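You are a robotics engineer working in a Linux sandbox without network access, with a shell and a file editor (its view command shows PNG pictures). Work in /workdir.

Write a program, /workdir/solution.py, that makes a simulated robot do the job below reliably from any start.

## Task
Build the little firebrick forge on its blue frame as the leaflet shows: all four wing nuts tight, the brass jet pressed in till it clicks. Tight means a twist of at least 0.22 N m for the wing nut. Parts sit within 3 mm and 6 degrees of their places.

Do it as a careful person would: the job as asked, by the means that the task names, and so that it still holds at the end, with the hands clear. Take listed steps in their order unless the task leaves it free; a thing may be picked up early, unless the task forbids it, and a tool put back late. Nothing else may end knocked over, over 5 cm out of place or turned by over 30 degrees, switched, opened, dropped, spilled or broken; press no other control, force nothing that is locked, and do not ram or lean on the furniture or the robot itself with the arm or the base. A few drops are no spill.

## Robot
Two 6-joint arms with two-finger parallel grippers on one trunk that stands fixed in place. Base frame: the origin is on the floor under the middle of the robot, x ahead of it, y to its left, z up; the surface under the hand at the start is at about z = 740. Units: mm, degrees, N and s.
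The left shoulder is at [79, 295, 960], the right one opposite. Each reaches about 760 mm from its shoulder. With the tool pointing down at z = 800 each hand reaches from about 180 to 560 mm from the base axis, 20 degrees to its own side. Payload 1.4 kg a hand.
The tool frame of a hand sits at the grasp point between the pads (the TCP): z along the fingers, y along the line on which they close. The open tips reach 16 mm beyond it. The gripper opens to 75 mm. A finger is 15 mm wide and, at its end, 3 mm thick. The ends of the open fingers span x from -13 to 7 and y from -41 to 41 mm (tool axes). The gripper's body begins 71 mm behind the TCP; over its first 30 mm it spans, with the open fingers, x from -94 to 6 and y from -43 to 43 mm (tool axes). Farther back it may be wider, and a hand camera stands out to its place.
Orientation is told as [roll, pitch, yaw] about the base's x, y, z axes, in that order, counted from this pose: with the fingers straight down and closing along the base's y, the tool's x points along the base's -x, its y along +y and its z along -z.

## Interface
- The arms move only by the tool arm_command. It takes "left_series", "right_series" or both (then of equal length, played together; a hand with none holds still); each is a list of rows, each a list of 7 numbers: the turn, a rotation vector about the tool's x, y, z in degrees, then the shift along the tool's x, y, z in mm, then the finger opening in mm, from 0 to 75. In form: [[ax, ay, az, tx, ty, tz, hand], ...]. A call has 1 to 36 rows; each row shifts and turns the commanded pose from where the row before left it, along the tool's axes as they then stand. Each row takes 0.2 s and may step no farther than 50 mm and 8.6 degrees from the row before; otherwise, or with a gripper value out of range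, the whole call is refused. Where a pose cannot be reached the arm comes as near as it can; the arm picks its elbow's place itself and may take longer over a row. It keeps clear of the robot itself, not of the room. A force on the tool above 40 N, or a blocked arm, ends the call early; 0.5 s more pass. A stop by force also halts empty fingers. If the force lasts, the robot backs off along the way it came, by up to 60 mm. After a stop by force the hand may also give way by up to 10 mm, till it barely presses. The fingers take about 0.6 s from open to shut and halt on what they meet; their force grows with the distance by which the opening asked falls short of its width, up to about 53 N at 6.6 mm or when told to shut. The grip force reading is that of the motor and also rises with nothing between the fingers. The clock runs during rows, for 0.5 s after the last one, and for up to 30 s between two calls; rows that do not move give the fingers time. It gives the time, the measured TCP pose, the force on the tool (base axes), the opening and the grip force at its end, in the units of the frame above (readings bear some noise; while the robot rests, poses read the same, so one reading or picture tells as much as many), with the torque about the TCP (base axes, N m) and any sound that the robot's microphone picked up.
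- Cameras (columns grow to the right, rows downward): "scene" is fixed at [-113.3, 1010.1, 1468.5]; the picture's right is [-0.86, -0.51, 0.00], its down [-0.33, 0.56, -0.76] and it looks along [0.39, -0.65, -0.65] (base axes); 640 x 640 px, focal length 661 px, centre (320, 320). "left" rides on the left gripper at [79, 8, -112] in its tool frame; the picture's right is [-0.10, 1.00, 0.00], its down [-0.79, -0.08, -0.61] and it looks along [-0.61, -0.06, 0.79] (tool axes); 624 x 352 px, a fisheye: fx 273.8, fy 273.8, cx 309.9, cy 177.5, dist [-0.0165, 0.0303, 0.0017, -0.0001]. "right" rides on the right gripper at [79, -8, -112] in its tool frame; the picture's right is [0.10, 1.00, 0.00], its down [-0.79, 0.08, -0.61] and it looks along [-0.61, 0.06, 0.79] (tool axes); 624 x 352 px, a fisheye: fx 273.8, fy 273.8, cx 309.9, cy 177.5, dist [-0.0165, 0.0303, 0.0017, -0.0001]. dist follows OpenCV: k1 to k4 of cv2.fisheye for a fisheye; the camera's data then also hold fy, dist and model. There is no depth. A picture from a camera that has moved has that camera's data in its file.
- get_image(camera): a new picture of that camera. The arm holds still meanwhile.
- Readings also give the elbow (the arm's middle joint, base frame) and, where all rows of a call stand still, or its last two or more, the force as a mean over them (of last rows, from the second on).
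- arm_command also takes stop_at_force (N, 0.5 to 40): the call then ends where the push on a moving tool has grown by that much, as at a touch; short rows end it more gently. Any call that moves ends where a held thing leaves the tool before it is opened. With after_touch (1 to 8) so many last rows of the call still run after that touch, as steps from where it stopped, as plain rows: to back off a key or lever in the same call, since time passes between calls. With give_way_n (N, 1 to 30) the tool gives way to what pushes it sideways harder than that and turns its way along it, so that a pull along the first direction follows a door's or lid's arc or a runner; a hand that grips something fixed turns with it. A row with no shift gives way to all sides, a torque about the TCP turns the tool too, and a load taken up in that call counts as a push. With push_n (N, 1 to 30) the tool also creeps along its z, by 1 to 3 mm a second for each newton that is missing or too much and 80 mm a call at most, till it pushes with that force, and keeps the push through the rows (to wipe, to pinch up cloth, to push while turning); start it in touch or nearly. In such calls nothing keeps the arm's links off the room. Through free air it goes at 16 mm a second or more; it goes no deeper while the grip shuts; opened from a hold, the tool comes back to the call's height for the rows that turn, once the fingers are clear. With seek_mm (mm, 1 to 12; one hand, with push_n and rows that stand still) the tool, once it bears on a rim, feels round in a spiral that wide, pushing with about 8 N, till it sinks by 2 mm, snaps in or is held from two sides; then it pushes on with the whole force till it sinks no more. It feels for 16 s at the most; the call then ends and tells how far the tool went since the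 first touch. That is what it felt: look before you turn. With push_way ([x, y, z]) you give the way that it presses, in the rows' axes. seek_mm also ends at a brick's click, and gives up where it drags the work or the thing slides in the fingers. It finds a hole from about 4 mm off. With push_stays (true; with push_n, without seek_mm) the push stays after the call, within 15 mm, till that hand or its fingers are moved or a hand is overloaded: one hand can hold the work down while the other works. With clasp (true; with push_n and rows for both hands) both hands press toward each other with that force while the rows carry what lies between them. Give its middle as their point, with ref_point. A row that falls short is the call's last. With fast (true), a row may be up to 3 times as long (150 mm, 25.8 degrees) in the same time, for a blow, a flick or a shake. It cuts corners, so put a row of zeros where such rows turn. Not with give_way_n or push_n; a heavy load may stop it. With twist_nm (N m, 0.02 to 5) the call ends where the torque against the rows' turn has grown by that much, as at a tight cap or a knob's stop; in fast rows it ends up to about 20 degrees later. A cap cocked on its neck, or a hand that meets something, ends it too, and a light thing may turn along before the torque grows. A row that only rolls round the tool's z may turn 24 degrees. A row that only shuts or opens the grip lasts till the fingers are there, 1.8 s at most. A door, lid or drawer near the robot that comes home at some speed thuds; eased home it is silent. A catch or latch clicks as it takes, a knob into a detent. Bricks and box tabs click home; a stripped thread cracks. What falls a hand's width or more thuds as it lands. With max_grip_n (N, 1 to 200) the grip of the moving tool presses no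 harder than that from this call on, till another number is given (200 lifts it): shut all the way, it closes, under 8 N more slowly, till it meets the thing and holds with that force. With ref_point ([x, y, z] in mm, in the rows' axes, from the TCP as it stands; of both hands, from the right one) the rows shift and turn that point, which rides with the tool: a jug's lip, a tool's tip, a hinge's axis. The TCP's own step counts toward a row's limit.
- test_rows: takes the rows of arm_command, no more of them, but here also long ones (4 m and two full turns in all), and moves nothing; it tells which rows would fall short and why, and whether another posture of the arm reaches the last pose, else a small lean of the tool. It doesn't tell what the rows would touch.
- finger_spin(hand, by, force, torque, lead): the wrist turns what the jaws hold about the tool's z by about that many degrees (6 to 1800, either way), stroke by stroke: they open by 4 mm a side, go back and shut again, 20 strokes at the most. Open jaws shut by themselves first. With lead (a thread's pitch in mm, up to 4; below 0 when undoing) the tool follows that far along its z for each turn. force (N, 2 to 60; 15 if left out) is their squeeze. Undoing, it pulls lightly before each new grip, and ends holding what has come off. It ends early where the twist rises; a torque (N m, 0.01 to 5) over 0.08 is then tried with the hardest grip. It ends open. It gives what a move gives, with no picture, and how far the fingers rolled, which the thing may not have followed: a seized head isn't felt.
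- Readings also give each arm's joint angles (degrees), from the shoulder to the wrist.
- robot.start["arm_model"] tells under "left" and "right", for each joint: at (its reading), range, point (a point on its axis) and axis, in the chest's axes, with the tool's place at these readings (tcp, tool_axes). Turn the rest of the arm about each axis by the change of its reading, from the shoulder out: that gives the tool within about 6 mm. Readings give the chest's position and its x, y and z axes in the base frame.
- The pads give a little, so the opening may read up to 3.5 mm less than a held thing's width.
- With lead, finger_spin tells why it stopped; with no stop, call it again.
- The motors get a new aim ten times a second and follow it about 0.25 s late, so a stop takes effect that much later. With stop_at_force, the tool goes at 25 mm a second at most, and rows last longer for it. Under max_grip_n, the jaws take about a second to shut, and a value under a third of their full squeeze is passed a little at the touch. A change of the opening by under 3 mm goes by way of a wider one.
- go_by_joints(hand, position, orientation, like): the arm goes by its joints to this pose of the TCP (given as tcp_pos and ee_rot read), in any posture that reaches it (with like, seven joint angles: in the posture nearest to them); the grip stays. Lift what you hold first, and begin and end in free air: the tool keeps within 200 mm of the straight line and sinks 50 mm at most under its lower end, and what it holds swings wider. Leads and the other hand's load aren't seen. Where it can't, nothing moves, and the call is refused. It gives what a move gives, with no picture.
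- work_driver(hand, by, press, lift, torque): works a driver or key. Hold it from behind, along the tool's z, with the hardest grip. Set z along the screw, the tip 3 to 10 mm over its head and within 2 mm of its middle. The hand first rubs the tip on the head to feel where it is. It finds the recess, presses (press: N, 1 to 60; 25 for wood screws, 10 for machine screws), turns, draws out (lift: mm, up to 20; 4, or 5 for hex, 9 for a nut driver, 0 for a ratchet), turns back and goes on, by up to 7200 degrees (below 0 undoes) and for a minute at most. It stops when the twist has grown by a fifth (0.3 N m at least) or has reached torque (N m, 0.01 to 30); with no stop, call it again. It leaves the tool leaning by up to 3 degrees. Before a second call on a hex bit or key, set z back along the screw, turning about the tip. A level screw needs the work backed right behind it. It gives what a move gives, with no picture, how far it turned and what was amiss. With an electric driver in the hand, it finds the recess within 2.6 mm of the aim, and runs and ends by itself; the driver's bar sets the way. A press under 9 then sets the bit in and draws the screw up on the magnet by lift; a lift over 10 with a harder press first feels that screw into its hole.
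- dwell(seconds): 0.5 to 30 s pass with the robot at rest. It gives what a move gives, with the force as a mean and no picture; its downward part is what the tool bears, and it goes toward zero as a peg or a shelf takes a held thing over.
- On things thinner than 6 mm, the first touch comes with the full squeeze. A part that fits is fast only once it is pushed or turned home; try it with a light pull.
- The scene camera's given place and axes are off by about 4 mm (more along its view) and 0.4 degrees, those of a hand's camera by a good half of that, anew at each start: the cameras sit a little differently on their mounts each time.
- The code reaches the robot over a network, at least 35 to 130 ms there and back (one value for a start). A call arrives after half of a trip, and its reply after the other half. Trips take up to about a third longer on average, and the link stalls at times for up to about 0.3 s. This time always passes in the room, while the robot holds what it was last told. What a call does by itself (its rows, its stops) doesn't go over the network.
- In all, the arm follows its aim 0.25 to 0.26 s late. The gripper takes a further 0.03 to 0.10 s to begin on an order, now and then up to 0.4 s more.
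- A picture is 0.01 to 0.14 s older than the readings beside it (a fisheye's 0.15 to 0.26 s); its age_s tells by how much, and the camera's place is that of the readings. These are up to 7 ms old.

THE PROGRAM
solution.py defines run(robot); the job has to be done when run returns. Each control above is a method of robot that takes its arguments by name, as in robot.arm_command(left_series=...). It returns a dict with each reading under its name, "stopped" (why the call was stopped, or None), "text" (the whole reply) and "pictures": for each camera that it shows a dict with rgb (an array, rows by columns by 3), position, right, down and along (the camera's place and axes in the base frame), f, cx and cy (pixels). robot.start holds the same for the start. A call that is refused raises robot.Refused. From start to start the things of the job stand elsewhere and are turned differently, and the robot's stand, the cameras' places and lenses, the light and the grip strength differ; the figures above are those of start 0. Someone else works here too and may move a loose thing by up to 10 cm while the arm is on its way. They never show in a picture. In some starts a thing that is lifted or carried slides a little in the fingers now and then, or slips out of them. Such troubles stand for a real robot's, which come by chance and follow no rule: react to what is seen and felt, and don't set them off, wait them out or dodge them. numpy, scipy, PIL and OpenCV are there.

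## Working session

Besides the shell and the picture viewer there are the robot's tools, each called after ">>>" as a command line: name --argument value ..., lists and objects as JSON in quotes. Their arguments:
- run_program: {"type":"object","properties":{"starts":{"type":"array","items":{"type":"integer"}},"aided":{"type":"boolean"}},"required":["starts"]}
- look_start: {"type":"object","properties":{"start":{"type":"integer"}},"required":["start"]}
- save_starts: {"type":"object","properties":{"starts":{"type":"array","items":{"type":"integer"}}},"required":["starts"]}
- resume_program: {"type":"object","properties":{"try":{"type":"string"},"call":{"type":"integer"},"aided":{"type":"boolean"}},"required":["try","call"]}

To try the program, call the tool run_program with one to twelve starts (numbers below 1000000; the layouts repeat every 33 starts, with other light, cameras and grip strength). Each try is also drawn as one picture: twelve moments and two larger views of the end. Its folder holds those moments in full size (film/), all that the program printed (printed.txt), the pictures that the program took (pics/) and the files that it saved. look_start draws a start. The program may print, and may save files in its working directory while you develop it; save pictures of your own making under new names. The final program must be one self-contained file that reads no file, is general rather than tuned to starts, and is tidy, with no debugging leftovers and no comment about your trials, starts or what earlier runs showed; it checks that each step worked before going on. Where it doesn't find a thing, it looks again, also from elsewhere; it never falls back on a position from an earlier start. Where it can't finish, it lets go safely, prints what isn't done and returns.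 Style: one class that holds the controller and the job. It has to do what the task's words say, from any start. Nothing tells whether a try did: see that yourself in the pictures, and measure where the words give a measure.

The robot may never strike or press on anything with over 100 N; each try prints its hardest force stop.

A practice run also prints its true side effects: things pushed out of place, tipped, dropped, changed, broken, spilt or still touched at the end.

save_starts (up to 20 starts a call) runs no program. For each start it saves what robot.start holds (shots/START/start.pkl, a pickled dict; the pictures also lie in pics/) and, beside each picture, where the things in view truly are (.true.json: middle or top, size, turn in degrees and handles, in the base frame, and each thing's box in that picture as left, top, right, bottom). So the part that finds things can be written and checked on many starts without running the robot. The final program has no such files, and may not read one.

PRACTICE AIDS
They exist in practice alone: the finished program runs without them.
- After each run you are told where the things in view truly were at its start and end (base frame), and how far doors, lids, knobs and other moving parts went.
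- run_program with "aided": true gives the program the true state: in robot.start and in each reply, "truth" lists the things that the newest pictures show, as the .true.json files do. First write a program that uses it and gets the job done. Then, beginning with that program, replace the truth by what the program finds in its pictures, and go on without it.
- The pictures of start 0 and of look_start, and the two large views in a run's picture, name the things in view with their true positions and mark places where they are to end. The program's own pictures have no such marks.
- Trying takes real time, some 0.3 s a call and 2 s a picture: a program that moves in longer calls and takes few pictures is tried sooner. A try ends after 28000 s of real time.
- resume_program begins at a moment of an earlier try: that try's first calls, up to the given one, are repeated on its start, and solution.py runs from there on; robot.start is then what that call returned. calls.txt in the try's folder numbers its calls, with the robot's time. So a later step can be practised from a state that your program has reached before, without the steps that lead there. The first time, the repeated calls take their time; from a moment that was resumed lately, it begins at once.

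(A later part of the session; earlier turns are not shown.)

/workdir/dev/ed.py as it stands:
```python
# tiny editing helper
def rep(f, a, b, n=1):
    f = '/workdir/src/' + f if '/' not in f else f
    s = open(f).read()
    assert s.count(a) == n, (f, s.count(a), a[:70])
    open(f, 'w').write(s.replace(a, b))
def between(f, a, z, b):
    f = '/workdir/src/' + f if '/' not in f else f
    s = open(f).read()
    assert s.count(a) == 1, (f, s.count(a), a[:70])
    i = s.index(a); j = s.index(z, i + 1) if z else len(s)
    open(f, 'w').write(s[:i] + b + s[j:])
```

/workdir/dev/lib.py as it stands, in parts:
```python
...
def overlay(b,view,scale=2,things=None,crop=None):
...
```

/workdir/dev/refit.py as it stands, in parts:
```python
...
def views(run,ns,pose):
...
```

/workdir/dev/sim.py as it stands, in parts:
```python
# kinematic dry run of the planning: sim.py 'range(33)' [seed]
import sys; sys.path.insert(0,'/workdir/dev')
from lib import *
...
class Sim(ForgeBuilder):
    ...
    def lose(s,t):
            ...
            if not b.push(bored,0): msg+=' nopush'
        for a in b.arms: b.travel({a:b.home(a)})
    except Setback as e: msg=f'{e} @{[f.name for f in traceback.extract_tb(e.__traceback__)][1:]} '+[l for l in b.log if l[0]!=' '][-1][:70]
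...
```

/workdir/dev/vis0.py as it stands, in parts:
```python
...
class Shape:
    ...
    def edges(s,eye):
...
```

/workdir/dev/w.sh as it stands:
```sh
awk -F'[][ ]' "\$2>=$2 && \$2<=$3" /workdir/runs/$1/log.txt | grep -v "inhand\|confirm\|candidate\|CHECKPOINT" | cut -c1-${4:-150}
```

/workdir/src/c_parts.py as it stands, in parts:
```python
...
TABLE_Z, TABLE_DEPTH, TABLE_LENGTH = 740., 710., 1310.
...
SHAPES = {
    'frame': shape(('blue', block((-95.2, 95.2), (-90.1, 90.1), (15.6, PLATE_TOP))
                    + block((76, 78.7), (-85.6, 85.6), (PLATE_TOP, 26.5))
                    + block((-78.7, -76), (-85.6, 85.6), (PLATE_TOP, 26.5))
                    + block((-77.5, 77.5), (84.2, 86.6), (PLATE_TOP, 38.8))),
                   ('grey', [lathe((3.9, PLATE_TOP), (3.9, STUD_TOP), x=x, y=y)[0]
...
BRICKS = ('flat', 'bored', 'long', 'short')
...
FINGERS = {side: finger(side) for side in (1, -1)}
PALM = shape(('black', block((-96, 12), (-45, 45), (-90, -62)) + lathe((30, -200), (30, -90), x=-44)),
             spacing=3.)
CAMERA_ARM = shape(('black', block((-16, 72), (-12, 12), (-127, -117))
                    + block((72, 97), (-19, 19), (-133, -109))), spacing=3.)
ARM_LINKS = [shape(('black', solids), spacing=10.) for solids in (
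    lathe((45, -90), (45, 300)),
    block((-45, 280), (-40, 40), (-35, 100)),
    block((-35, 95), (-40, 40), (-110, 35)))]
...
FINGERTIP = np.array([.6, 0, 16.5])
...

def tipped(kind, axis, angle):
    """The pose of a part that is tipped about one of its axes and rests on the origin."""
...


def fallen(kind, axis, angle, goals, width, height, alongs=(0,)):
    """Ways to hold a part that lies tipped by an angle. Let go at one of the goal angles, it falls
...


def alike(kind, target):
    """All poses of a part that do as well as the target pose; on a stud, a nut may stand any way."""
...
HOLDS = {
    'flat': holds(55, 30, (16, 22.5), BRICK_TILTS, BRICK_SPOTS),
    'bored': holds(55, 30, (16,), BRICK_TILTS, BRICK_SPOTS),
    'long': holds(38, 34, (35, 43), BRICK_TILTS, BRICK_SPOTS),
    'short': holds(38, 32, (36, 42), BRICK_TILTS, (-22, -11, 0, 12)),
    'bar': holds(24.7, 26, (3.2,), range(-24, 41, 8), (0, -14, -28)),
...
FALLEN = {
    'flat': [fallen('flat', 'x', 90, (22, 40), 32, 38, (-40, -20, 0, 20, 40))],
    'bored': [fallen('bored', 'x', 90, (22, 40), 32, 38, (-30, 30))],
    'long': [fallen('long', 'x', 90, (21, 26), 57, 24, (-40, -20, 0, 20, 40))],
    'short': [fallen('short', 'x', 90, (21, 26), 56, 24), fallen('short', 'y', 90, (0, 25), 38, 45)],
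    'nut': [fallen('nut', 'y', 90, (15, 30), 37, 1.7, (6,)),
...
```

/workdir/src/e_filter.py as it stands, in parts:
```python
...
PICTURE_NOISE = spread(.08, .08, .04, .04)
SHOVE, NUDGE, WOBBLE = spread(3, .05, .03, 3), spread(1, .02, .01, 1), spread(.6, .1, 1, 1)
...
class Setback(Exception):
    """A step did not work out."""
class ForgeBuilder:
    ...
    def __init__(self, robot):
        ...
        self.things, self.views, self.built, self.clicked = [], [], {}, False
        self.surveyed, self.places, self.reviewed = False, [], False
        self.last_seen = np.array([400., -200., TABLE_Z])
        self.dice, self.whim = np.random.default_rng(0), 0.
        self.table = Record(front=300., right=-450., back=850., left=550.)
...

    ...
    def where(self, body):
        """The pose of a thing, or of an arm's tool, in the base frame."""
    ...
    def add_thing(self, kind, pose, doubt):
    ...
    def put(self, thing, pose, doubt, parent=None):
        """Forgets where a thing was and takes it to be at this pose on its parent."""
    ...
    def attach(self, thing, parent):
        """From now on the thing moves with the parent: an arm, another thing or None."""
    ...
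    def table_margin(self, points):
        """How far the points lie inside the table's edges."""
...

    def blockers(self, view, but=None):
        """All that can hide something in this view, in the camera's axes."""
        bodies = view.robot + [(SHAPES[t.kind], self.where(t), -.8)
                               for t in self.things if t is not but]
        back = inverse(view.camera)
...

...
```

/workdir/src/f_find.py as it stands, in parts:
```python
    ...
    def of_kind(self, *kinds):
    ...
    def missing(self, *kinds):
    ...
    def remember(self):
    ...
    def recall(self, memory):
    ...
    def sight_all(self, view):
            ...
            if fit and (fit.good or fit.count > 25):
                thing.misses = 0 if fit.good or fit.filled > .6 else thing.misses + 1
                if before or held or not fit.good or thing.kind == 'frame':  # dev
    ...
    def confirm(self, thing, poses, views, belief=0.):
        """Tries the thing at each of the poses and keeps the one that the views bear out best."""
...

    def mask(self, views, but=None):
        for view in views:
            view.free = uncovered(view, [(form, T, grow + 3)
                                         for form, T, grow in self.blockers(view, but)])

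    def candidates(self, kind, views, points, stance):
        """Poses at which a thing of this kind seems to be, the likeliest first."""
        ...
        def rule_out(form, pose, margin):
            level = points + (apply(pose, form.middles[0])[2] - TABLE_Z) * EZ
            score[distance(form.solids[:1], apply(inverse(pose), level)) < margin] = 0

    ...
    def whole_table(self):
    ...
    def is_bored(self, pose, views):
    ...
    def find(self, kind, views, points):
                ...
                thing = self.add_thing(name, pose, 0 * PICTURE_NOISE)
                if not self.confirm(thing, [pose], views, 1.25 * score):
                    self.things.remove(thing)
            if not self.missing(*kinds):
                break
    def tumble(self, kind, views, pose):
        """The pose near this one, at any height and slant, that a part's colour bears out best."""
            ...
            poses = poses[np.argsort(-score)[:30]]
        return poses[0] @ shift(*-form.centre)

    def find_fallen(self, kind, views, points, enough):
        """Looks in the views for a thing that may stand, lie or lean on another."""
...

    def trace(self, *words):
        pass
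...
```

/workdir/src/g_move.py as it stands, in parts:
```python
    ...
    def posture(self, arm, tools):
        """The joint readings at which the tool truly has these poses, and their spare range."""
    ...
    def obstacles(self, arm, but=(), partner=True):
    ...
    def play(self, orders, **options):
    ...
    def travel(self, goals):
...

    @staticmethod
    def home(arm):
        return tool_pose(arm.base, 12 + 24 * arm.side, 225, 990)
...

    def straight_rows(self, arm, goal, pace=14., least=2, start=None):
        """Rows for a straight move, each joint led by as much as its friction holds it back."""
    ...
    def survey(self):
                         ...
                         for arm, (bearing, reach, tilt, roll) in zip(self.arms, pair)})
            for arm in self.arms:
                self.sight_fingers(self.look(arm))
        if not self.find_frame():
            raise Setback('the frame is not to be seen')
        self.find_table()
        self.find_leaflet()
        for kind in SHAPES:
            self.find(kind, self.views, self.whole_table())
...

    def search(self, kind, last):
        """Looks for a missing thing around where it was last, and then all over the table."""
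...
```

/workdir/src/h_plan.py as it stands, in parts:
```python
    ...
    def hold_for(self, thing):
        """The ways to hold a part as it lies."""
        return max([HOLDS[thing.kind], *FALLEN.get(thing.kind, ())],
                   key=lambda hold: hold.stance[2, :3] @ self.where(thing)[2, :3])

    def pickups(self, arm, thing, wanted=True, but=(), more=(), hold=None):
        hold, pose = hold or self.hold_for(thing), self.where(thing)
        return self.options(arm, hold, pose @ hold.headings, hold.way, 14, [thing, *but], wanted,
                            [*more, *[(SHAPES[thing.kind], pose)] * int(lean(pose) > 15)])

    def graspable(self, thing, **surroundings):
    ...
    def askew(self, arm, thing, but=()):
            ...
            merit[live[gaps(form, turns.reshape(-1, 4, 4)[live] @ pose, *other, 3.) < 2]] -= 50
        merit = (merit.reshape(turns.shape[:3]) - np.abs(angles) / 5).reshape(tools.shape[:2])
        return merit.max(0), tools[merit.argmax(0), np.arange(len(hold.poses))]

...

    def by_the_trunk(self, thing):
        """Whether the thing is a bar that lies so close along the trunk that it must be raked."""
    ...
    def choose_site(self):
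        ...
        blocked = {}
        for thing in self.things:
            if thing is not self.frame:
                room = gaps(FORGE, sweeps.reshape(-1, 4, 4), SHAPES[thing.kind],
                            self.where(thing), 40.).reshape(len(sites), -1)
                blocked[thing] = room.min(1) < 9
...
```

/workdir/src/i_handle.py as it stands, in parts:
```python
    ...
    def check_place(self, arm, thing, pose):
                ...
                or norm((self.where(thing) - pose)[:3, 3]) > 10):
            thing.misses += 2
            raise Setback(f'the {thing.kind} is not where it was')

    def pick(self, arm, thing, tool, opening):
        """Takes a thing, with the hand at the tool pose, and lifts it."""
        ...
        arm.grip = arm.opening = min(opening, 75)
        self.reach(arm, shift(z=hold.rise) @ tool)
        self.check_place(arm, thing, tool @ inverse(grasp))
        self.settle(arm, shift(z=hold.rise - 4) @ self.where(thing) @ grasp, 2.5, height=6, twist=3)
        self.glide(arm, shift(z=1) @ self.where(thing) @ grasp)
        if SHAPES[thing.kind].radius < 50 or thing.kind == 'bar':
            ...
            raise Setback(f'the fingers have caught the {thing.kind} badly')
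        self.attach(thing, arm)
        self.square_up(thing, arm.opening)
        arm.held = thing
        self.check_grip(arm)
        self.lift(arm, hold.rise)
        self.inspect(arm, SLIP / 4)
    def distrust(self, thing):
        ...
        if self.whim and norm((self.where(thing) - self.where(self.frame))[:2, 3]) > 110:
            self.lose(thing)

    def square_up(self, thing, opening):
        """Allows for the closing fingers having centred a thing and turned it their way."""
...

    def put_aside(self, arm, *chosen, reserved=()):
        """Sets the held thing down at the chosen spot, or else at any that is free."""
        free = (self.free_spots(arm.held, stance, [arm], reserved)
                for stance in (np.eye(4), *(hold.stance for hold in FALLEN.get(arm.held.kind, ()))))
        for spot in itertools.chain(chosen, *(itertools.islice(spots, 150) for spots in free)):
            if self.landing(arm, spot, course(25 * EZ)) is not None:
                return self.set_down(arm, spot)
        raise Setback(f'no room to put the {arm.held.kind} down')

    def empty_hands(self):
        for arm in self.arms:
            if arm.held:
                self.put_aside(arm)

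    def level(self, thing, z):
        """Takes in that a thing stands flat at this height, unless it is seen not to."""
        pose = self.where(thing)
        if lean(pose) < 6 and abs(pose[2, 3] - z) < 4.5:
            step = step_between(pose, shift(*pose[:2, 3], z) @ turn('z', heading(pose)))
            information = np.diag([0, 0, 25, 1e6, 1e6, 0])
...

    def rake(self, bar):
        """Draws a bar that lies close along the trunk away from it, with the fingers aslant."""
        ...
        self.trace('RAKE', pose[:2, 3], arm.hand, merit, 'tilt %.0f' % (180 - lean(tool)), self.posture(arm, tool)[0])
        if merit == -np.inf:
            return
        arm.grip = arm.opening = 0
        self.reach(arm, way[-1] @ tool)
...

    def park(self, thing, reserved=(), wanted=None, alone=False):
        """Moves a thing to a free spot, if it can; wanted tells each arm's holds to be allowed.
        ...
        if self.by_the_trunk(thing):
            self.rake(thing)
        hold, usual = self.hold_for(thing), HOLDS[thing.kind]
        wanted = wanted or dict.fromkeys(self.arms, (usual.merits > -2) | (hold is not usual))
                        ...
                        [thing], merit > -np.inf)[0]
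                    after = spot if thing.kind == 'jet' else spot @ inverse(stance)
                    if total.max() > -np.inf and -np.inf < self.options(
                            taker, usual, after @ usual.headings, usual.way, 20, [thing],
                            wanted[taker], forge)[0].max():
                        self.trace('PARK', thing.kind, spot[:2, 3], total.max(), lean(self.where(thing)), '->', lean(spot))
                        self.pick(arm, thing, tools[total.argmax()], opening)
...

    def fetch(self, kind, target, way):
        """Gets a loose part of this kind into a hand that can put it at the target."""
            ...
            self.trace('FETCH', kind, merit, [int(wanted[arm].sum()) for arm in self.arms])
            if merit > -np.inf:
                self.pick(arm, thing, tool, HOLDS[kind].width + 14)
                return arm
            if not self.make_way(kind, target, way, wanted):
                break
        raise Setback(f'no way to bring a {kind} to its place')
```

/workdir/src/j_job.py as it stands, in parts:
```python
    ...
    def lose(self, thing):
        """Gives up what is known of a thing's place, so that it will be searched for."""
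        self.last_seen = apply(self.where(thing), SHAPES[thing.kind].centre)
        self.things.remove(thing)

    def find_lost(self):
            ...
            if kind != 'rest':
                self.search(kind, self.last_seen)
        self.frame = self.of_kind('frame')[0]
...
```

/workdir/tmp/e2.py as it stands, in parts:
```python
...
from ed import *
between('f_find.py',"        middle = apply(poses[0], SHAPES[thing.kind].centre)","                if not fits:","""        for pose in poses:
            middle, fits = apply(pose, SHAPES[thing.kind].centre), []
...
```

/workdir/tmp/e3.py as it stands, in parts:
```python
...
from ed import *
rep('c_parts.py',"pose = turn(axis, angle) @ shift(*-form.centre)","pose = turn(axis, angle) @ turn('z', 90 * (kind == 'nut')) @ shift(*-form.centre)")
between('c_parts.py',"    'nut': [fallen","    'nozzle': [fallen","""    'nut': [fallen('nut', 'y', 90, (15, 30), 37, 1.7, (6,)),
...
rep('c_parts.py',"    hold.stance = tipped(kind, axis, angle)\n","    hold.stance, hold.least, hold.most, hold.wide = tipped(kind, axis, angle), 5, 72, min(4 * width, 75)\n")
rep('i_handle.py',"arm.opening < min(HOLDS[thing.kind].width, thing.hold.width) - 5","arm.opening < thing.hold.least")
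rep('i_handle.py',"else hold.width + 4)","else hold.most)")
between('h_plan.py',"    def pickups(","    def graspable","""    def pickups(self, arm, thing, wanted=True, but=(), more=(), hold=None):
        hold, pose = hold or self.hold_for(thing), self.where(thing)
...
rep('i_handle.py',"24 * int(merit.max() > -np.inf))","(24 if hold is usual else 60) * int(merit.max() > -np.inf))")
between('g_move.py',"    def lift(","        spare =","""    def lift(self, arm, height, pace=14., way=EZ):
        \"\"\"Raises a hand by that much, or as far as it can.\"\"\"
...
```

```bash
cd /workdir && cp -r src src_bak_048 && cat > tmp/e1.py <<'E'
import sys; sys.path.insert(0,'/workdir/dev')
from ed import *
# ---- askew margin, way along the part's own upward
rep('h_plan.py','''    def pickups(self, arm, thing, wanted=True, but=(), more=(), hold=None):
        hold, pose = hold or self.hold_for(thing), self.where(thing)
        return self.options(arm, hold, pose @ hold.headings, hold.way, 14, [thing, *but], wanted,
                            [*more, *[(SHAPES[thing.kind], pose)] * int(lean(pose) > 15)])
''','''    def upward(self, thing):
        """The way up from a part's underside, which is aslant if the part leans on something."""
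        return self.where(thing)[:3, :3] @ self.hold_for(thing).stance[2, :3]

    def pickups(self, arm, thing, wanted=True, but=(), more=(), hold=None):
        hold, pose = hold or self.hold_for(thing), self.where(thing)
        return self.options(arm, hold, pose @ hold.headings, course(hold.rise * self.upward(thing)),
                            14, [thing, *but], wanted,
                            [*more, *[(SHAPES[thing.kind], pose)] * int(lean(pose) > 15)])
''')
rep('h_plan.py','''        merit = (merit.reshape(turns.shape[:3]) - np.abs(angles) / 5).reshape(tools.shape[:2])
''','''        inset = (form.high[0] - np.abs(apply(inverse(pose), tips[..., 0, :])[..., 0])
                 - form.high[1] * np.tan(np.abs(angles) * DEG))
        squirt = np.maximum(12 - inset, 0) * (form.radius > 45)
        merit = (merit.reshape(turns.shape[:3]) - np.abs(angles) / 5 - squirt).reshape(tools.shape[:2])
''')
rep('h_plan.py','''    def by_the_trunk(self''','''    def rightable(self, arm, thing, spot):
        """Whether an arm could turn a fallen part toward upright if it lay at this spot."""
        hold = self.hold_for(thing)
        here = self.options(arm, hold, spot @ hold.headings, hold.way, 20, [thing])[0]
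        ends = shift(*spot[:2, 3], TABLE_Z) @ turn('z', np.arange(0, 360, 30)) @ hold.goals[-2]
        return self.options(arm, hold, ends, hold.way, 6, [thing], here > 3)[0].max() > 3

    def by_the_trunk(self''')
# ---- pick
rep('i_handle.py','''        self.reach(arm, shift(z=hold.rise) @ tool)
        self.check_place(arm, thing, tool @ inverse(grasp))
        self.settle(arm, shift(z=hold.rise - 4) @ self.where(thing) @ grasp, 2.5, height=6, twist=3)
''','''        self.reach(arm, shift(*hold.rise * self.upward(thing)) @ tool)
        self.check_place(arm, thing, tool @ inverse(grasp))
        above = shift(*(hold.rise - 4) * self.upward(thing))
        self.settle(arm, above @ self.where(thing) @ grasp, 2.5, height=6, twist=3)
''')
rep('i_handle.py','''        self.attach(thing, arm)
        self.square_up(thing, arm.opening)
        arm.held = thing
        self.check_grip(arm)
''','''        self.attach(thing, arm)
        arm.held = thing
        self.check_grip(arm)
        self.square_up(thing, arm.opening)
''')
rep('i_handle.py','''            thing.misses += 2
            raise Setback(f'the {thing.kind} is not where it was')''','''            thing.misses += 2
            if not seen:
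                self.distrust(thing)
            raise Setback(f'the {thing.kind} is not where it was')''')
rep('f_find.py','''thing.misses = 0 if fit.good or fit.filled > .6 else thing.misses + 1''','''thing.misses = 0 if fit.good else thing.misses + (fit.filled < .6)''')
rep('i_handle.py','''            self.lose(thing)
            self.search(thing.kind, self.last_seen)
''','''            self.lose(thing)
            self.search(thing.kind)
''')
between('i_handle.py','''    def put_aside(self''','''    def empty_hands''','''    def put_aside(self, arm, *chosen, reserved=()):
        """Sets the held thing down at the chosen spot, or else at a free one, upright if it can."""
        thing = arm.held
        hanging = [resting(thing.kind, turn('y', -tilt) @ DOWN @ thing.pose) for tilt in (15, 45)]
        free = (self.free_spots(thing, stance, [arm], reserved)
                for stance in (np.eye(4), *hanging, shift(z=12) @ hanging[0]))
        for spot in itertools.chain(chosen, *(itertools.islice(spots, 150) for spots in free)):
            if self.landing(arm, spot, course(25 * EZ)) is not None:
                return self.set_down(arm, spot)
        raise Setback(f'no room to put the {thing.kind} down')

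    def let_down(self, arm):
        """Lowers the held thing onto whatever is under it, and lets it go."""
        poses, load = shift(z=-np.arange(0, 400, 3)) @ arm.tool, (SHAPES[arm.held.kind], arm.held.pose)
        room = self.clearance(arm, poses, arm.opening, self.obstacles(arm), load)
        self.glide(arm, poses[((room < 0) | (self.posture(arm, poses)[1] < 0))[1:].argmax()])
        self.release(arm)

''')
between('i_handle.py','''    def rake(self''','''    def park(self''','''    def rake(self, thing, stroke):
        """Pushes a part along by that stroke with the shut fingers. Tells whether it could."""
        form, pose, ahead = SHAPES[thing.kind], self.where(thing), unit(stroke)
        points, across, plans = apply(pose, form.hull), np.cross(EZ, ahead), []
        side, bearing, slant, roll = self.dice.uniform((-.19, 0, 0, 0), (.19, 360, 60, 360), (4000, 4)).T
        middle = apply(pose, form.centre) + (3.5 - np.ptp(points[:, 2]) / 4) * EZ
        tips = (middle + np.outer(side * np.ptp(points @ across), across)
                - np.arange(form.radius + 14, 0, -1)[:, None, None] * ahead)
        tips = tips[(distance(form.solids, apply(inverse(pose), tips)) < 12).argmax(0), range(len(side))]
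        tools = (shift(*tips.T) @ turn('z', bearing) @ turn('y', slant) @ turn('z', roll)
                 @ DOWN @ shift(*-FINGERTIP))
        up = (points[:, 2].max() - middle[2] + 12) * EZ
        way = course(up, up + 24 * (ahead + EZ))
        for arm in self.arms:
            others = self.obstacles(arm, [thing], False)
            merit = (self.merits(arm, tools, way, 0, [*others, (form, pose)]) - slant / 8
                     + self.merits(arm, shift(*stroke) @ tools, way, 0, others) - 25 * np.abs(side))
            plans.append((merit.max(), arm, tools[merit.argmax()]))
        merit, arm, tool = max(plans, key=lambda plan: plan[0])
        self.trace('RAKE', thing.kind, pose[:2, 3], stroke, arm.hand, merit, 'tilt %.0f' % (180 - lean(tool)), self.posture(arm, tool)[0])
        if merit == -np.inf:
            return False
        arm.grip = arm.opening = 0
        self.reach(arm, way[-1] @ tool)
        self.check_place(arm, thing, pose)
        self.glide(arm, shift(*up) @ tool)
        self.glide(arm, tool)
        self.settle(arm, tool, 3)
        rows = self.straight_rows(arm, shift(*stroke) @ tool, 7.)
        push = self.thrust(arm, apply(tool, FINGERTIP), form.weight * (.8 * ahead - .4 * EZ))
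        self.play({arm: rows + push})
        drawn = max((apply(arm.tool, FINGERTIP) - apply(tool, FINGERTIP)) @ ahead - 6, 0)
        self.put(thing, shift(*drawn * ahead) @ pose, 2 * SHOVE)
        self.lift(arm, 30)
        self.trace('  raked', drawn)
        self.check_place(arm, thing, self.where(thing))
        self.trace('  now', self.where(thing)[:2, 3])
        return True

    def draw_off_trunk(self, bar):
        """Rakes a bar that lies close along the trunk away from it."""
        pose = self.where(bar)
        room = [(SHAPES['bar'], shift(x - pose[0, 3]) @ pose) for x in (224, 244, 264)]
        for other in self.touching(room, bar):
            if self.where(other)[0, 3] > pose[0, 3]:
                self.park(other, room, alone=True)
        self.rake(bar, (244 - pose[0, 3]) * EX)

    def dislodge(self, thing):
        """Rakes a part that has fallen where it cannot be gripped into the open, if it can."""
        self.attach(thing, None)
        form, pose, frame = SHAPES[thing.kind], thing.pose, self.where(self.frame)
        bay = np.array([400, 280 * np.sign(pose[1, 3] - frame[1, 3])])
        strokes = [length * (frame @ turn('z', yaw))[:3, 0] * (1, 1, 0)
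                   for length in (45, 85, 130) for yaw in np.arange(0, 360, 22.5)]
        others = self.obstacles(self.arms[0], [thing], False)[2:]
        for stroke in sorted(strokes, key=lambda s: 1.2 * norm(s) + norm(pose[:2, 3] + s[:2] - bay)):
            path = shift(*np.outer(stroke, np.linspace(0, 1, 7))) @ pose
            room = np.min([gaps(form, path, *other, 3.) for other in others], 0)
            thing.pose = path[-1]
            free = (room.min() > min(room[0], 0) - 3 and self.table_margin(path[-1, :3, 3]) > 40
                    and self.graspable(thing))
            thing.pose = pose
            if free and self.rake(thing, stroke):
                return True
        return False

''')
rep('i_handle.py','''            self.rake(thing)
''','''            self.draw_off_trunk(thing)
''')
rep('i_handle.py','''                    after = spot if thing.kind == 'jet' else spot @ inverse(stance)
                    if total.max() > -np.inf and -np.inf < self.options(
                            taker, usual, after @ usual.headings, usual.way, 20, [thing],
                            wanted[taker], forge)[0].max():
''','''                    if total.max() == -np.inf:
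                        continue
                    after = spot if thing.kind == 'jet' else spot @ inverse(stance)
                    if (self.rightable(arm, thing, spot) if stance is hold.goals[-1] is not hold.goals[0]
                            else self.options(taker, usual, after @ usual.headings, usual.way, 20,
                                              [thing], wanted[taker], forge)[0].max() > -np.inf):
''')
between('i_handle.py','''        if merit == -np.inf:
            return False
        there = way''','''    def fetch(self''','''        if merit > -np.inf:
            there = way[:, None] @ alike(kind, target) @ inverse(self.where(part)) @ tool
            if self.clear([*hold.way @ tool, *there.reshape(-1, 4, 4)], hold.width + 14, part):
                return True
        return any(self.dislodge(part) for part in parts)

''')
between('c_parts.py','def tipped(','def fallen(','''def resting(kind, pose):
    """The pose of a part that is turned like this and rests on the origin."""
    form = SHAPES[kind]
    pose = shift(*-apply(pose, form.centre)) @ pose
    return shift(z=-apply(pose, np.vstack([form.hull, form.edges[:, :3]]))[:, 2].min()) @ pose


def tipped(kind, axis, angle):
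    return resting(kind, turn(axis, angle) @ turn('z', 90 * (kind == 'nut')))


''')
# ---- finding
rep('f_find.py','''    def mask(self, views, but=None):
        for view in views:
            view.free = uncovered(view, [(form, T, grow + 3)
                                         for form, T, grow in self.blockers(view, but)])
''','''    def mask(self, views, *but):
        for view in views:
            view.free = uncovered(view, [(form, T, grow + 3)
                                         for form, T, grow in self.blockers(view, *but)])

    def top(self, thing):
        """The height of the face of a thing on which another can come to lie."""
        form = SHAPES[thing.kind]
        if thing.kind in ('frame', 'rest'):
            return self.where(thing)[2, 3] + form.solids[0, 2]
        return apply(self.where(thing), form.hull)[:, 2].max()
''')
rep('e_filter.py','def blockers(self, view, but=None):','def blockers(self, view, *but):')
rep('e_filter.py','for t in self.things if t is not but]','for t in self.things if t not in but]')
rep('f_find.py','''            level = points + (apply(pose, form.middles[0])[2] - TABLE_Z) * EZ
''','''            level = points * (1, 1, 0) + apply(pose, form.middles[0]) * EZ
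''')
rep('f_find.py','''        for thing in self.things:
            rule_out(SHAPES[thing.kind], self.where(thing), 5)
''','''        for thing in self.things:
            if self.top(thing) > points[0, 0, 2] + 5:
                rule_out(SHAPES[thing.kind], self.where(thing), 5)
''')
rep('f_find.py','''                if not self.confirm(thing, [pose], views, 1.25 * score):
                    self.things.remove(thing)
''','''                if not self.confirm(thing, [pose], views, 1.25 * score):
                    self.lose(thing)
''')
rep('f_find.py','''        return poses[0] @ shift(*-form.centre)
''','''        flips = poses[0] @ np.array([np.eye(4), *(turn(axis, 180) for axis in 'xyz')])
        return flips[(flips[:, 2, :3] @ (-1, 1, 1)).argmax()] @ shift(*-form.centre)
''')
between('f_find.py','''    def find_fallen(self''','''    def trace(self''','''    def guesses(self, kind, views, points, count):
        """Poses in which a part may stand, lie or lean at the likeliest of these points."""
        form = SHAPES[kind]
        for stance in [np.eye(4), *(hold.stance for hold in FALLEN.get(kind, ()))]:
            for pose, _ in itertools.islice(self.candidates(kind, views, points, stance), count):
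                if kind == 'flat' and self.missing('bored') and self.is_bored(pose, views):
                    continue
                middle = shift(*apply(pose, form.centre))
                yaws = np.arange(0, 360 if lean(stance) else form.period or 1,
                                 45 if form.radius < 45 else 90 if kind == 'frame' else 360)
                yield from middle @ turn('z', yaws) @ inverse(middle) @ pose
                if kind in (*BRICKS, 'bar'):
                    yield self.tumble(kind, views, pose)

    def find_fallen(self, kind, views, spot, enough):
        """Looks in the views for a thing around a spot: on the table, and then on other things."""
        bearers = [thing for thing in self.of_kind('frame', 'rest', 'bar', *BRICKS)
                   if norm(self.where(thing)[:2, 3] - spot[:2]) < 260]
        self.mask(views)
        poses = list(self.guesses(kind, views, grid(*spot[:2, None] + (-220, 220)), 2))
        self.mask(views, *(thing for thing in bearers
                           if SHAPES[thing.kind].colours[0] != SHAPES[kind].colours[0]))
        while bearers and kind in HOLDS:
            top = self.top(bearers[0])
            level = [thing for thing in bearers if abs(self.top(thing) - top) < 5]
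            corners = np.vstack([apply(self.where(t), SHAPES[t.kind].hull) for t in level])[:, :2]
            points = grid(*zip(corners.min(0) - 30, corners.max(0) + 30)) + (top - TABLE_Z) * EZ
            poses += self.guesses(kind, views, points, 1)
            bearers = [thing for thing in bearers if thing not in level]
        if poses:
            before = self.remember()
            thing = self.add_thing(kind, poses[0], 0 * PICTURE_NOISE)
            met = self.confirm(thing, poses, views, .5)
            if met < enough + .04 * (apply(thing.pose, SHAPES[kind].hull)[:, 2].min() > TABLE_Z + 8):
                self.trace('best', len(poses), met, self.where(thing)[:3, 3], lean(self.where(thing)))
                self.recall(before)
            else:
                self.trace('FOUND', kind, self.where(thing)[:3, 3], lean(self.where(thing)), met)
                self.level(thing, TABLE_Z)

''')
between('g_move.py','''    def search(self''',None,'''    def search(self, kind):
        """Looks for a missing thing around where it was last, and then all over the table."""
        hints = np.array(self.hints.pop(kind, [(400, -200, 0)])[-3:]) * (1, 1, 0) + TABLE_Z * EZ
        spots = self.whole_table()[30:-50:55, 45:-20:55].reshape(-1, 3)
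        spots = [*np.repeat(hints, 2, 0), *hints[-1] + circle(90, 0)[:-1:14],
                 *spots[np.argsort(norm(spots - hints[-1]))]]
        for count, spot in enumerate(spots):
            if not self.missing(kind):
                return
            self.trace('SEARCH', kind, spot)
            self.look_at(spot + 10 * EZ, 60)
            if count:
                self.find_fallen(kind, self.views[-min(count + 1, 4):], spot, max(.68 - count / 30, .54))
        if self.missing(kind):
            self.hints[kind] = list(hints)
            raise Setback(f'a {kind} is not to be found')
''')
rep('j_job.py','''        self.last_seen = apply(self.where(thing), SHAPES[thing.kind].centre)
''','''        self.hints.setdefault(thing.kind, []).append(apply(self.where(thing), SHAPES[thing.kind].centre))
''')
rep('j_job.py','self.search(kind, self.last_seen)','self.search(kind)')
rep('e_filter.py','''        self.surveyed, self.places, self.reviewed = False, [], False
        self.last_seen = np.array([400., -200., TABLE_Z])
''','''        self.surveyed, self.places, self.reviewed, self.hints = False, [], False, {}
''')
rep('j_job.py','''        for arm in self.arms:
            try:
                self.empty_hands()
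                self.travel({arm: self.home(arm)})
            except (Setback, self.robot.Refused) as trouble:
                print(f'clearing the {arm.hand} hand: {trouble}')
''','''        for action, arm in itertools.product((self.put_aside, self.let_down, self.go_home), self.arms):
            try:
                if arm.held or action == self.go_home:
                    action(arm)
            except (Setback, self.robot.Refused) as trouble:
                print(f'clearing the {arm.hand} hand: {trouble}')
''')
between('g_move.py','''    @staticmethod
    def home(arm):''','''    def straight_rows''','''    def go_home(self, arm):
        home = tool_pose(arm.base, 12 + 24 * arm.side, 225, 990)
        if norm((arm.tool - home)[:3, 3]) > 30:
            self.travel({arm: home})

    def reach(self, arm, goal):
        """Takes a hand to the goal, with the other one out of the way."""
        self.go_home(self.other(arm))
        self.travel({arm: goal})

''')
E
python tmp/e1.py && sed -i 's/for a in b.arms: b.travel({a:b.home(a)})/for a in b.arms: b.go_home(a)/' dev/sim.py && grep -n "home\|last_seen" src/*.py dev/sim2.py | cut -c1-120; cat dev/sim2.py
```

```text
src/c_parts.py:76:    beside its place, to leave room for a finger, and is then pushed home. Slack is how far off
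src/g_move.py:113:        """Notes the snap of the jet going home, and the pop of its coming out again."""
src/g_move.py:161:    def go_home(self, arm):
src/g_move.py:162:        home = tool_pose(arm.base, 12 + 24 * arm.side, 225, 990)
src/g_move.py:163:        if norm((arm.tool - home)[:3, 3]) > 30:
src/g_move.py:164:            self.travel({arm: home})
src/g_move.py:168:        self.go_home(self.other(arm))
src/j_job.py:183:        """Pushes a brick home along an axis of the frame with the back of a finger, if it can."""
src/j_job.py:243:        """Pushes the bricks of a layer home, and takes the last one up again if it is still off."""
src/j_job.py:429:        """Looks the forge over, and pushes the loose brick under the burner home if need be."""
src/j_job.py:462:        for action, arm in itertools.product((self.put_aside, self.let_down, self.go_home), self.arms):
src/j_job.py:464:                if arm.held or action == self.go_home:
# dry run of righting: sim2.py layouts n
import sys; sys.path.insert(0,'/workdir/dev')
from sim import *
import io
for n in eval(sys.argv[1]):
    b=Sim(n); b.prepare_site(); rng=np.random.default_rng(n); seen=set()
    for p in b.places:
        if p.kind not in seen and (len(sys.argv)<4 or p.kind in sys.argv[3]):
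            seen.add(p.kind); f=io.BytesIO(); Pk(f).dump({k:v for k,v in b.__dict__.items() if k not in ('robot','views')}); i=b.places.index(p)
            for h in FALLEN.get(p.kind,()):
                out=[]; t0=time.time()
                for k in range(int(sys.argv[2])):
                    c=Sim.__new__(Sim); f.seek(0); c.__dict__=Un(f).load(); c.robot=b.robot; c.views=[]; c.log=[]; q=c.places[i]
                    t=c.loose(p.kind)[0]; P0=c.where(t)
                    for _ in range(999):
                        xy=P0[:2,3]+(c.frame.pose-P0)[:2,3]*rng.uniform(0,.6)+rng.normal(0,50,2)
                        P=shift(*xy,740)@turn('z',rng.uniform(0,360))@h.stance
                        if c.table_margin(apply(P,SHAPES[t.kind].hull)).min()>10 and xy[0]>220 and all(gaps(SHAPES[t.kind],P[None],SHAPES[o.kind],c.where(o),5.)[0]>3 for o in c.things if o is not t): break
                    t.pose=P
                    c.loose=lambda *k,c=c,t=t:[x for x in Sim.loose(c,*k) if not k or x is t]
                    try: c.fetch(q.kind,c.target(q),course(*q.entry@c.where(c.frame)[:3,:3].T)); r=''
                    except Setback as e: r=f'FAIL{xy.round()}{e}'[:40]
                    out.append(r+'/'.join(l.split()[-1][:-2] if l.split()[1]==p.kind else l.split()[1] for l in c.log if l.startswith('PARK'))+('t'+[l for l in c.log if l.startswith('PICK')][-1].split('tilt ')[1][:2] if p.kind=='jet' and not r else ''))
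                print(n,p.kind,round(lean(h.stance)),' | '.join(out),'%.0fs'%(time.time()-t0),flush=True)
        b.build(p)
```

```bash
cd /workdir && cat > tmp/e2.py <<'E'
import sys; sys.path.insert(0,'/workdir/dev')
from ed import *
rep('g_move.py',"[(400, -200, 0)])[-3:])","[(400, -200, 0)])[:3])")
rep('g_move.py',"hints[-1]","hints[0]",2)
rep('f_find.py','''        flips = poses[0] @ np.array([np.eye(4), *(turn(axis, 180) for axis in 'xyz')])
        return flips[(flips[:, 2, :3] @ (-1, 1, 1)).argmax()] @ shift(*-form.centre)
''','''        same = np.vstack([poses[0] @ turn('x', flip) @ turn('z', np.arange(0, 360, form.period or 2))
                          for flip in (0, 180 * (kind not in ('nozzle', 'bell', 'jet')))])
        likeness = np.max([same[:, 2, :3] @ hold.stance[2, :3] for hold in all_holds(kind)], 0)
        return same[likeness.argmax()] @ shift(*-form.centre)
''')
rep('h_plan.py','''        return max([HOLDS[thing.kind], *FALLEN.get(thing.kind, ())],
                   key=lambda hold: hold.stance[2, :3] @ self.where(thing)[2, :3])''','''        return max(all_holds(thing.kind),
                   key=lambda hold: hold.stance[2, :3] @ self.where(thing)[2, :3])''')
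open('/workdir/src/c_parts.py','a').write('''

def all_holds(kind):
    return [HOLDS['stud' if kind == 'frame' else kind], *FALLEN.get(kind, ())]
''')
between('f_find.py','''    def guesses(self''','''    def trace(self''','''    def guesses(self, kind, views, points, count, leaning):
        """Poses in which a part may stand, lie or also lean at the likeliest of these points."""
        form, tumbled = SHAPES[kind], [np.zeros(3)]
        for hold in all_holds(kind):
            for pose, _ in itertools.islice(self.candidates(kind, views, points, hold.stance), count):
                if kind == 'flat' and self.missing('bored') and self.is_bored(pose, views):
                    continue
                middle = apply(pose, form.centre)
                yaws = np.arange(0, 360 if lean(pose) else form.period or 1,
                                 45 if form.radius < 45 else 90 if kind == 'frame' else 360)
                yield from shift(*middle) @ turn('z', yaws) @ shift(*-middle) @ pose
                if leaning and kind != 'nut' and (form.period or norm(tumbled - middle).min() > 20):
                    tumbled.append(middle)
                    yield self.tumble(kind, views, pose)

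    def odd_guesses(self, kind, views, spot):
        """Poses in which a part may lean on, or lie on top of, the things around a spot."""
        bearers = [thing for thing in self.of_kind('frame', 'rest', 'bar', *BRICKS)
                   if norm(self.where(thing)[:2, 3] - spot[:2]) < 260]
        self.mask(views, *(thing for thing in bearers
                           if SHAPES[thing.kind].colours[0] != SHAPES[kind].colours[0]))
        yield from self.guesses(kind, views, grid(*spot[:2, None] + (-220, 220)), 1, True)
        while bearers:
            top = self.top(bearers[0])
            level = [thing for thing in bearers if abs(self.top(thing) - top) < 5]
            corners = np.vstack([apply(self.where(t), SHAPES[t.kind].hull) for t in level])[:, :2]
            points = grid(*zip(corners.min(0) - 30, corners.max(0) + 30)) + (top - TABLE_Z) * EZ
            yield from self.guesses(kind, views, points, 1, True)
            bearers = [thing for thing in bearers if thing not in level]

    def find_fallen(self, kind, views, spot, enough):
        """Looks in the views for a thing around a spot: on the bare table first."""
        self.mask(views)
        poses = list(self.guesses(kind, views, grid(*spot[:2, None] + (-220, 220)), 2, False))
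        if not self.adopt(kind, poses, views, .72 if kind in HOLDS else enough) and kind in HOLDS:
            self.adopt(kind, poses + list(self.odd_guesses(kind, views, spot)), views, enough)

    def adopt(self, kind, poses, views, enough):
        """Takes a missing thing to be at the best of these poses, if enough of its edges are met."""
        before = self.remember()
        thing = self.add_thing(kind, np.eye(4), 0 * PICTURE_NOISE)
        met = self.confirm(thing, poses, views, .5)
        self.trace('FOUND' if met >= enough else 'best', kind, self.where(thing)[:3, 3], lean(self.where(thing)), met, len(poses))
        if met < enough:
            self.recall(before)
            return False
        self.level(thing, TABLE_Z)
        return True

''')
E
python tmp/e2.py && cat > dev/ff.py <<'E'
# ff.py 'glob' : offline find_fallen
import sys; sys.path.insert(0,'/workdir/dev')
from lib import *
import re
FORMS = [PALM, CAMERA_ARM, *FINGERS.values(), *ARM_LINKS]
class Un(pickle.Unpickler):
    def persistent_load(s, k): return Record if k == 'R' else FORMS[k]
class B(ForgeBuilder):
    def trace(s,*w):
        if w[0] in('FOUND','best') or os.environ.get('V'): s.log.append(' '.join('%.2f'%x if isinstance(x,float) else str(x.round() if hasattr(x,'round') else x) for x in w))
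fs=sorted(sum([glob.glob('/workdir/runs/'+g) for g in sys.argv[1:]],[]),key=lambda f:[int(x) for x in re.findall(r'\d+',f)])
ims=[]
for f in fs:
    d,kind,views,c=Un(open(f,'rb')).load(); b=B.__new__(B); b.__dict__=d; b.views=views; b.log=[]; b.hints={}
    t0=time.time(); spot=c.mean(0) if c.ndim>1 else c; b.find_fallen(kind,views,spot,float(os.environ.get('E',.62)))
    print(f.split('start')[1][:-4],len(views),('\n' if os.environ.get('V') else ' | ').join(b.log),'%.0fs'%(time.time()-t0),flush=True)
    if os.environ.get('P'): ims+=[overlay(b,v,1,things=b.things[-1:]) for v in views[-int(os.environ['P']):]]
if ims: cv2.imwrite('/workdir/tmp/m.png',np.vstack([np.hstack((ims+[0*ims[0]]*2)[i:i+3]) for i in range(0,len(ims),3)]))
E
ls runs/048*/ff_*.pkl | wc -l; (timeout 550 python dev/ff.py '048_start13[247]/ff*' > tmp/f1.txt 2>&1 & timeout 550 python dev/ff.py '048_start13[36]/ff*' > tmp/f2.txt 2>&1; wait); cat tmp/f1.txt tmp/f2.txt | tr -s ' ' | sed 's/\. / /g; s/\.\]/]/g; s/FOUND/F/g; s/.ff_/ /' | cut -c1-130
```

```text
150
132 146 2 best long [ 395 -269 740] 0.03 0.71 4 | F long [ 395 -269 740] 0.03 0.71 8 6s
132 174 2 F long [ 465 -195 740] 0.03 0.83 4 1s
132 186 2 F nut [ 625 -221 740] 0.00 0.78 28 1s
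132 247 2 F nut [ 616 -219 740] 0.00 0.80 28 2s
132 269 2 best nut [514 -37 747] 91.04 0.57 28 | best nut [514 -37 747] 91.04 0.57 88 5s
132 271 3 best nut [0 0 0] 0.00 0 28 | F nut [589 70 806] 116.56 0.65 88 5s
132 273 4 best nut [ 580 -174 740] 0.00 0.61 40 | best nut [ 580 -174 740] 0.00 0.61 100 7s
132 339 2 F jet [269 22 748] 91.91 0.75 17 1s
132 364 2 F jet [446 287 747] 93.86 0.76 17 1s
132 392 2 F jet [449 271 752] 97.37 0.75 18 1s
132 417 2 F jet [469 349 748] 90.09 0.80 17 1s
132 441 2 F bell [259 -49 754] 76.45 0.81 34 2s
132 466 2 F bell [258 568 755] 76.10 0.81 33 2s
132 517 2 F bell [396 488 755] 76.08 0.81 34 2s
132 521 2 best nut [372 542 751] 123.02 0.70 40 | F nut [372 542 751] 123.02 0.70 80 4s
132 548 2 best nut [198 558 751] 126.86 0.58 36 | F nut [189 455 783] 121.24 0.66 76 3s
132 550 3 best nut [487 326 751] 123.02 0.55 28 | F nut [192 457 779] 91.90 0.67 68 3s
132 552 4 best nut [232 826 740] 0.00 0.54 40 | F nut [190 453 783] 121.74 0.64 80 3s
132 573 2 F bell [391 487 755] 76.04 0.83 34 2s
132 672 2 F short [ 497 -272 740] 0.02 0.81 6 1s
134 182 2 F jet [293 312 745] 84.62 0.75 17 1s
134 209 2 F jet [391 236 747] 92.54 0.74 18 1s
134 229 2 best long [0 0 0] 0.00 0 4 | F long [470 423 755] 46.00 0.80 12 6s
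134 254 2 F long [508 201 757] 89.00 0.81 4 1s
134 258 2 best nut [432 375 751] 125.95 0.54 40 | F nut [388 6 760] 0.00 0.70 112 4s
134 260 3 F nut [424 377 740] 0.00 0.73 40 1s
134 277 2 F long [504 257 758] 89.76 0.85 4 1s
134 307 2 F long [594 237 740] 0.02 0.85 4 1s
134 347 2 F bar [296 192 740] 0.00 0.84 2 0s
134 369 2 F bar [288 194 740] 0.00 0.85 2 0s
134 415 2 best nut [226 3 740] 0.00 0.70 40 | F nut [226 3 740] 0.00 0.70 100 4s
134 441 2 F nut [225 5 740] 0.00 0.78 40 1s
134 483 2 best nozzle [264 -44 753] 74.80 0.67 49 | F nozzle [264 -44 753] 74.80 0.67 127 14s
134 509 2 best nozzle [240 -91 754] 75.30 0.70 50 | F nozzle [240 -91 754] 75.30 0.70 129 16s
134 537 2 F nozzle [ 248 -168 753] 76.62 0.74 50 2s
134 562 2 best nozzle [ 250 -134 754] 75.90 0.70 49 | F nozzle [ 251 -134 754] 75.99 0.71 153 16s
134 588 2 F nozzle [377 550 740] 0.00 0.75 41 2s
134 613 2 best flat [0 0 0] 0.00 0 0 | best flat [0 0 0] 0.00 0 2 4s
134 615 3 best flat [0 0 0] 0.00 0 0 | best flat [0 0 0] 0.00 0 0 1s
134 617 4 best flat [0 0 0] 0.00 0 0 | best flat [0 0 0] 0.00 0 4 5s
134 619 4 best flat [0 0 0] 0.00 0 0 | best flat [0 0 0] 0.00 0 6 8s
134 621 4 best flat [0 0 0] 0.00 0 0 | F flat [439 298 792] 91.35 0.66 4 5s
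134 623 4 best flat [0 0 0] 0.00 0 0 | best flat [0 0 0] 0.00 0 0 1s
134 633 2 best nozzle [530 330 754] 74.15 0.55 50 | F nozzle [492 331 772] 0.00 0.74 120 14s
134 635 3 best nozzle [546 386 768] 107.11 0.53 49 | F nozzle [491 330 772] 0.00 0.78 110 11s
134 637 4 best nozzle [0 0 0] 0.00 0 0 | F nozzle [491 331 772] 0.00 0.74 44 8s
134 639 4 best nozzle [0 0 0] 0.00 0 40 | F nozzle [491 331 772] 0.00 0.73 153 20s
134 641 4 best nozzle [0 0 0] 0.00 0 40 | best nozzle [0 0 0] 0.00 0 92 14s
134 643 4 best nozzle [0 0 0] 0.00 0 0 | best nozzle [0 0 0] 0.00 0 52 11s
137 26 2 best jet [0 0 0] 0.00 0 16 | best jet [0 0 0] 0.00 0 37 5s
137 28 3 best jet [0 0 0] 0.00 0 0 | best jet [0 0 0] 0.00 0 22 7s
137 30 4 best jet [224 90 740] 0.00 0.53 2 | best jet [224 90 740] 0.00 0.53 16 6s
137 32 4 best jet [0 0 0] 0.00 0 0 | best jet [0 0 0] 0.00 0 9 2s
137 34 4 best jet [0 0 0] 0.00 0 16 | best jet [0 0 0] 0.00 0 43 7s
137 36 4 best jet [0 0 0] 0.00 0 0 | best jet [0 0 0] 0.00 0 9 2s
133 185 2 best flat [0 0 0] 0.00 0 4 | best flat [ 535 -643 768] 32.71 0.53 10 3s
133 187 3 best flat [0 0 0] 0.00 0 4 | best flat [0 0 0] 0.00 0 10 3s
133 189 4 best flat [0 0 0] 0.00 0 2 | best flat [ 608 -103 778] 25.90 0.55 8 4s
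133 191 4 best flat [0 0 0] 0.00 0 4 | best flat [0 0 0] 0.00 0 8 3s
133 193 4 best flat [0 0 0] 0.00 0 0 | best flat [0 0 0] 0.00 0 4 3s
133 195 4 best flat [0 0 0] 0.00 0 4 | best flat [0 0 0] 0.00 0 8 3s
133 205 2 F short [ 384 -476 740] 0.02 0.83 6 1s
133 232 2 best nut [ 384 -306 740] 0.00 0.71 40 | F nut [ 384 -306 740] 0.00 0.71 100 5s
133 255 2 best nut [ 383 -302 740] 0.00 0.71 40 | F nut [ 383 -302 740] 0.00 0.71 116 5s
133 301 2 F pipe [ 335 -212 750] 91.33 0.77 3 0s
133 318 2 F nut [ 317 -215 740] 0.00 0.76 40 2s
133 321 3 F nut [ 317 -215 740] 0.00 0.76 40 1s
133 343 2 F pipe [ 456 -477 747] 87.80 0.75 3 0s
133 366 2 F pipe [ 456 -483 751] 91.50 0.81 3 0s
133 389 2 F pipe [ 439 -539 748] 89.31 0.84 4 0s
133 431 2 F pipe [ 421 -540 748] 88.59 0.84 3 0s
133 454 2 F pipe [ 516 -488 748] 89.19 0.82 3 0s
133 506 2 best pipe [0 0 0] 0.00 0 4 | best pipe [ 432 -325 748] 54.67 0.58 14 17s
133 508 3 F pipe [ 371 -271 750] 89.91 0.78 3 0s
133 530 2 F pipe [ 433 -459 748] 90.92 0.82 3 0s
133 542 2 F nut [ 397 -270 740] 0.00 0.72 40 2s
133 584 2 F nozzle [ 335 -483 740] 0.00 0.73 50 2s
133 605 2 best nozzle [0 0 0] 0.00 0 50 | best nozzle [0 0 0] 0.00 0 101 8s
133 607 3 best nozzle [0 0 0] 0.00 0 50 | best nozzle [0 0 0] 0.00 0 76 7s
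133 609 4 best nozzle [0 0 0] 0.00 0 0 | best nozzle [0 0 0] 0.00 0 0 1s
133 611 4 best nozzle [0 0 0] 0.00 0 50 | best nozzle [0 0 0] 0.00 0 76 12s
133 613 4 best nozzle [0 0 0] 0.00 0 0 | best nozzle [0 0 0] 0.00 0 0 1s
133 615 4 best nozzle [0 0 0] 0.00 0 50 | best nozzle [0 0 0] 0.00 0 77 8s
133 646 2 F bar [248 -33 740] 0.00 0.82 2 0s
133 668 2 F bar [247 -34 740] 0.00 0.84 2 0s
136 117 2 best flat [0 0 0] 0.00 0 4 | best flat [0 0 0] 0.00 0 14 7s
136 119 3 best flat [456 172 760] 74.96 0.56 4 | best flat [456 172 760] 74.96 0.56 12 6s
136 121 4 best flat [0 0 0] 0.00 0 4 | F flat [458 161 757] 14.40 0.86 12 7s
136 141 2 best flat [0 0 0] 0.00 0 4 | F flat [463 163 758] 12.80 0.85 12 6s
136 182 2 F short [ 638 -293 758] 89.81 0.85 6 1s
136 205 2 best short [ 606 -314 756] 88.22 0.52 6 | F short [ 635 -354 758] 90.38 0.83 12 3s
136 209 2 best nut [ 583 -211 740] 0.00 0.72 24 | F nut [ 583 -211 740] 0.00 0.72 52 3s
136 309 2 best pipe [0 0 0] 0.00 0 4 | best pipe [0 0 0] 0.00 0 16 10s
136 312 3 best pipe [0 0 0] 0.00 0 3 | best pipe [0 0 0] 0.00 0 13 9s
136 314 4 best pipe [0 0 0] 0.00 0 4 | best pipe [0 0 0] 0.00 0 16 11s
136 318 4 best pipe [0 0 0] 0.00 0 4 | best pipe [0 0 0] 0.00 0 18 13s
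136 321 4 best pipe [298 -77 749] 90.48 0.53 4 | best pipe [ 372 -183 765] 20.64 0.56 12 8s
136 339 2 F pipe [ 355 -141 754] 84.42 0.74 4 0s
136 343 2 F nut [270 -13 751] 119.78 0.78 40 1s
136 355 2 best pipe [0 0 0] 0.00 0 4 | F pipe [339 -65 766] 89.73 0.72 12 7s
136 357 3 best pipe [0 0 0] 0.00 0 3 | best pipe [340 -60 764] 89.42 0.52 13 9s
136 360 4 best pipe [0 0 0] 0.00 0 4 | best pipe [343 -63 757] 89.21 0.53 12 9s
136 363 4 best pipe [0 0 0] 0.00 0 4 | best pipe [ 218 -279 746] 44.57 0.52 12 7s
136 365 4 best pipe [0 0 0] 0.00 0 4 | best pipe [0 0 0] 0.00 0 10 5s
136 367 4 best pipe [0 0 0] 0.00 0 4 | best pipe [ 352 -141 770] 92.32 0.59 12 7s
136 398 2 F nozzle [632 -80 740] 0.00 0.73 41 3s
136 423 2 best nozzle [ 570 -104 767] 112.46 0.60 49 | F nozzle [ 519 -282 754] 70.63 0.68 120 15s
136 426 3 best nozzle [612 -86 753] 75.54 0.66 41 | F nozzle [612 -86 753] 75.14 0.66 92 14s
136 492 2 F bar [371 369 740] 0.01 0.86 2 0s
136 514 2 F bar [355 364 740] 0.01 0.84 2 0s
```

```bash
cd /workdir && sh dev/w.sh 048_start134 600 614 170 | head -20; P=1 python dev/ff.py '048_start134/ff_61[35].pkl' '048_start134/ff_621.pkl' '048_start133/ff_60[57].pkl' '048_start136/ff_423.pkl' >/dev/null
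```

```text
[600 903] DROP nozzle [496.8 257.6 872.4]
[604 907]   see frame 297 0.85 0.85 ~ nozzle! 268 0.19 0.07
[607 909]   see frame 333 0.82 0.86
[607 909] TEST nozzle 2
[607 909] LOST flat 5 [276.1 625.5 740. ]
[609 913]   see ~ flat! 276 0.29 0.03
[609 913] LOST nozzle 10 [496.8 257.2 872.5]
[609 913] SEARCH flat [495.7 257.4 740. ]
[611 917]   see frame 285 0.85 0.82
[611 917] SEARCH flat [495.7 257.4 740. ]
[613 920]   see frame 75 0.83 0.87
[613 920] SEARCH flat [585.7 257.4 740. ]
```

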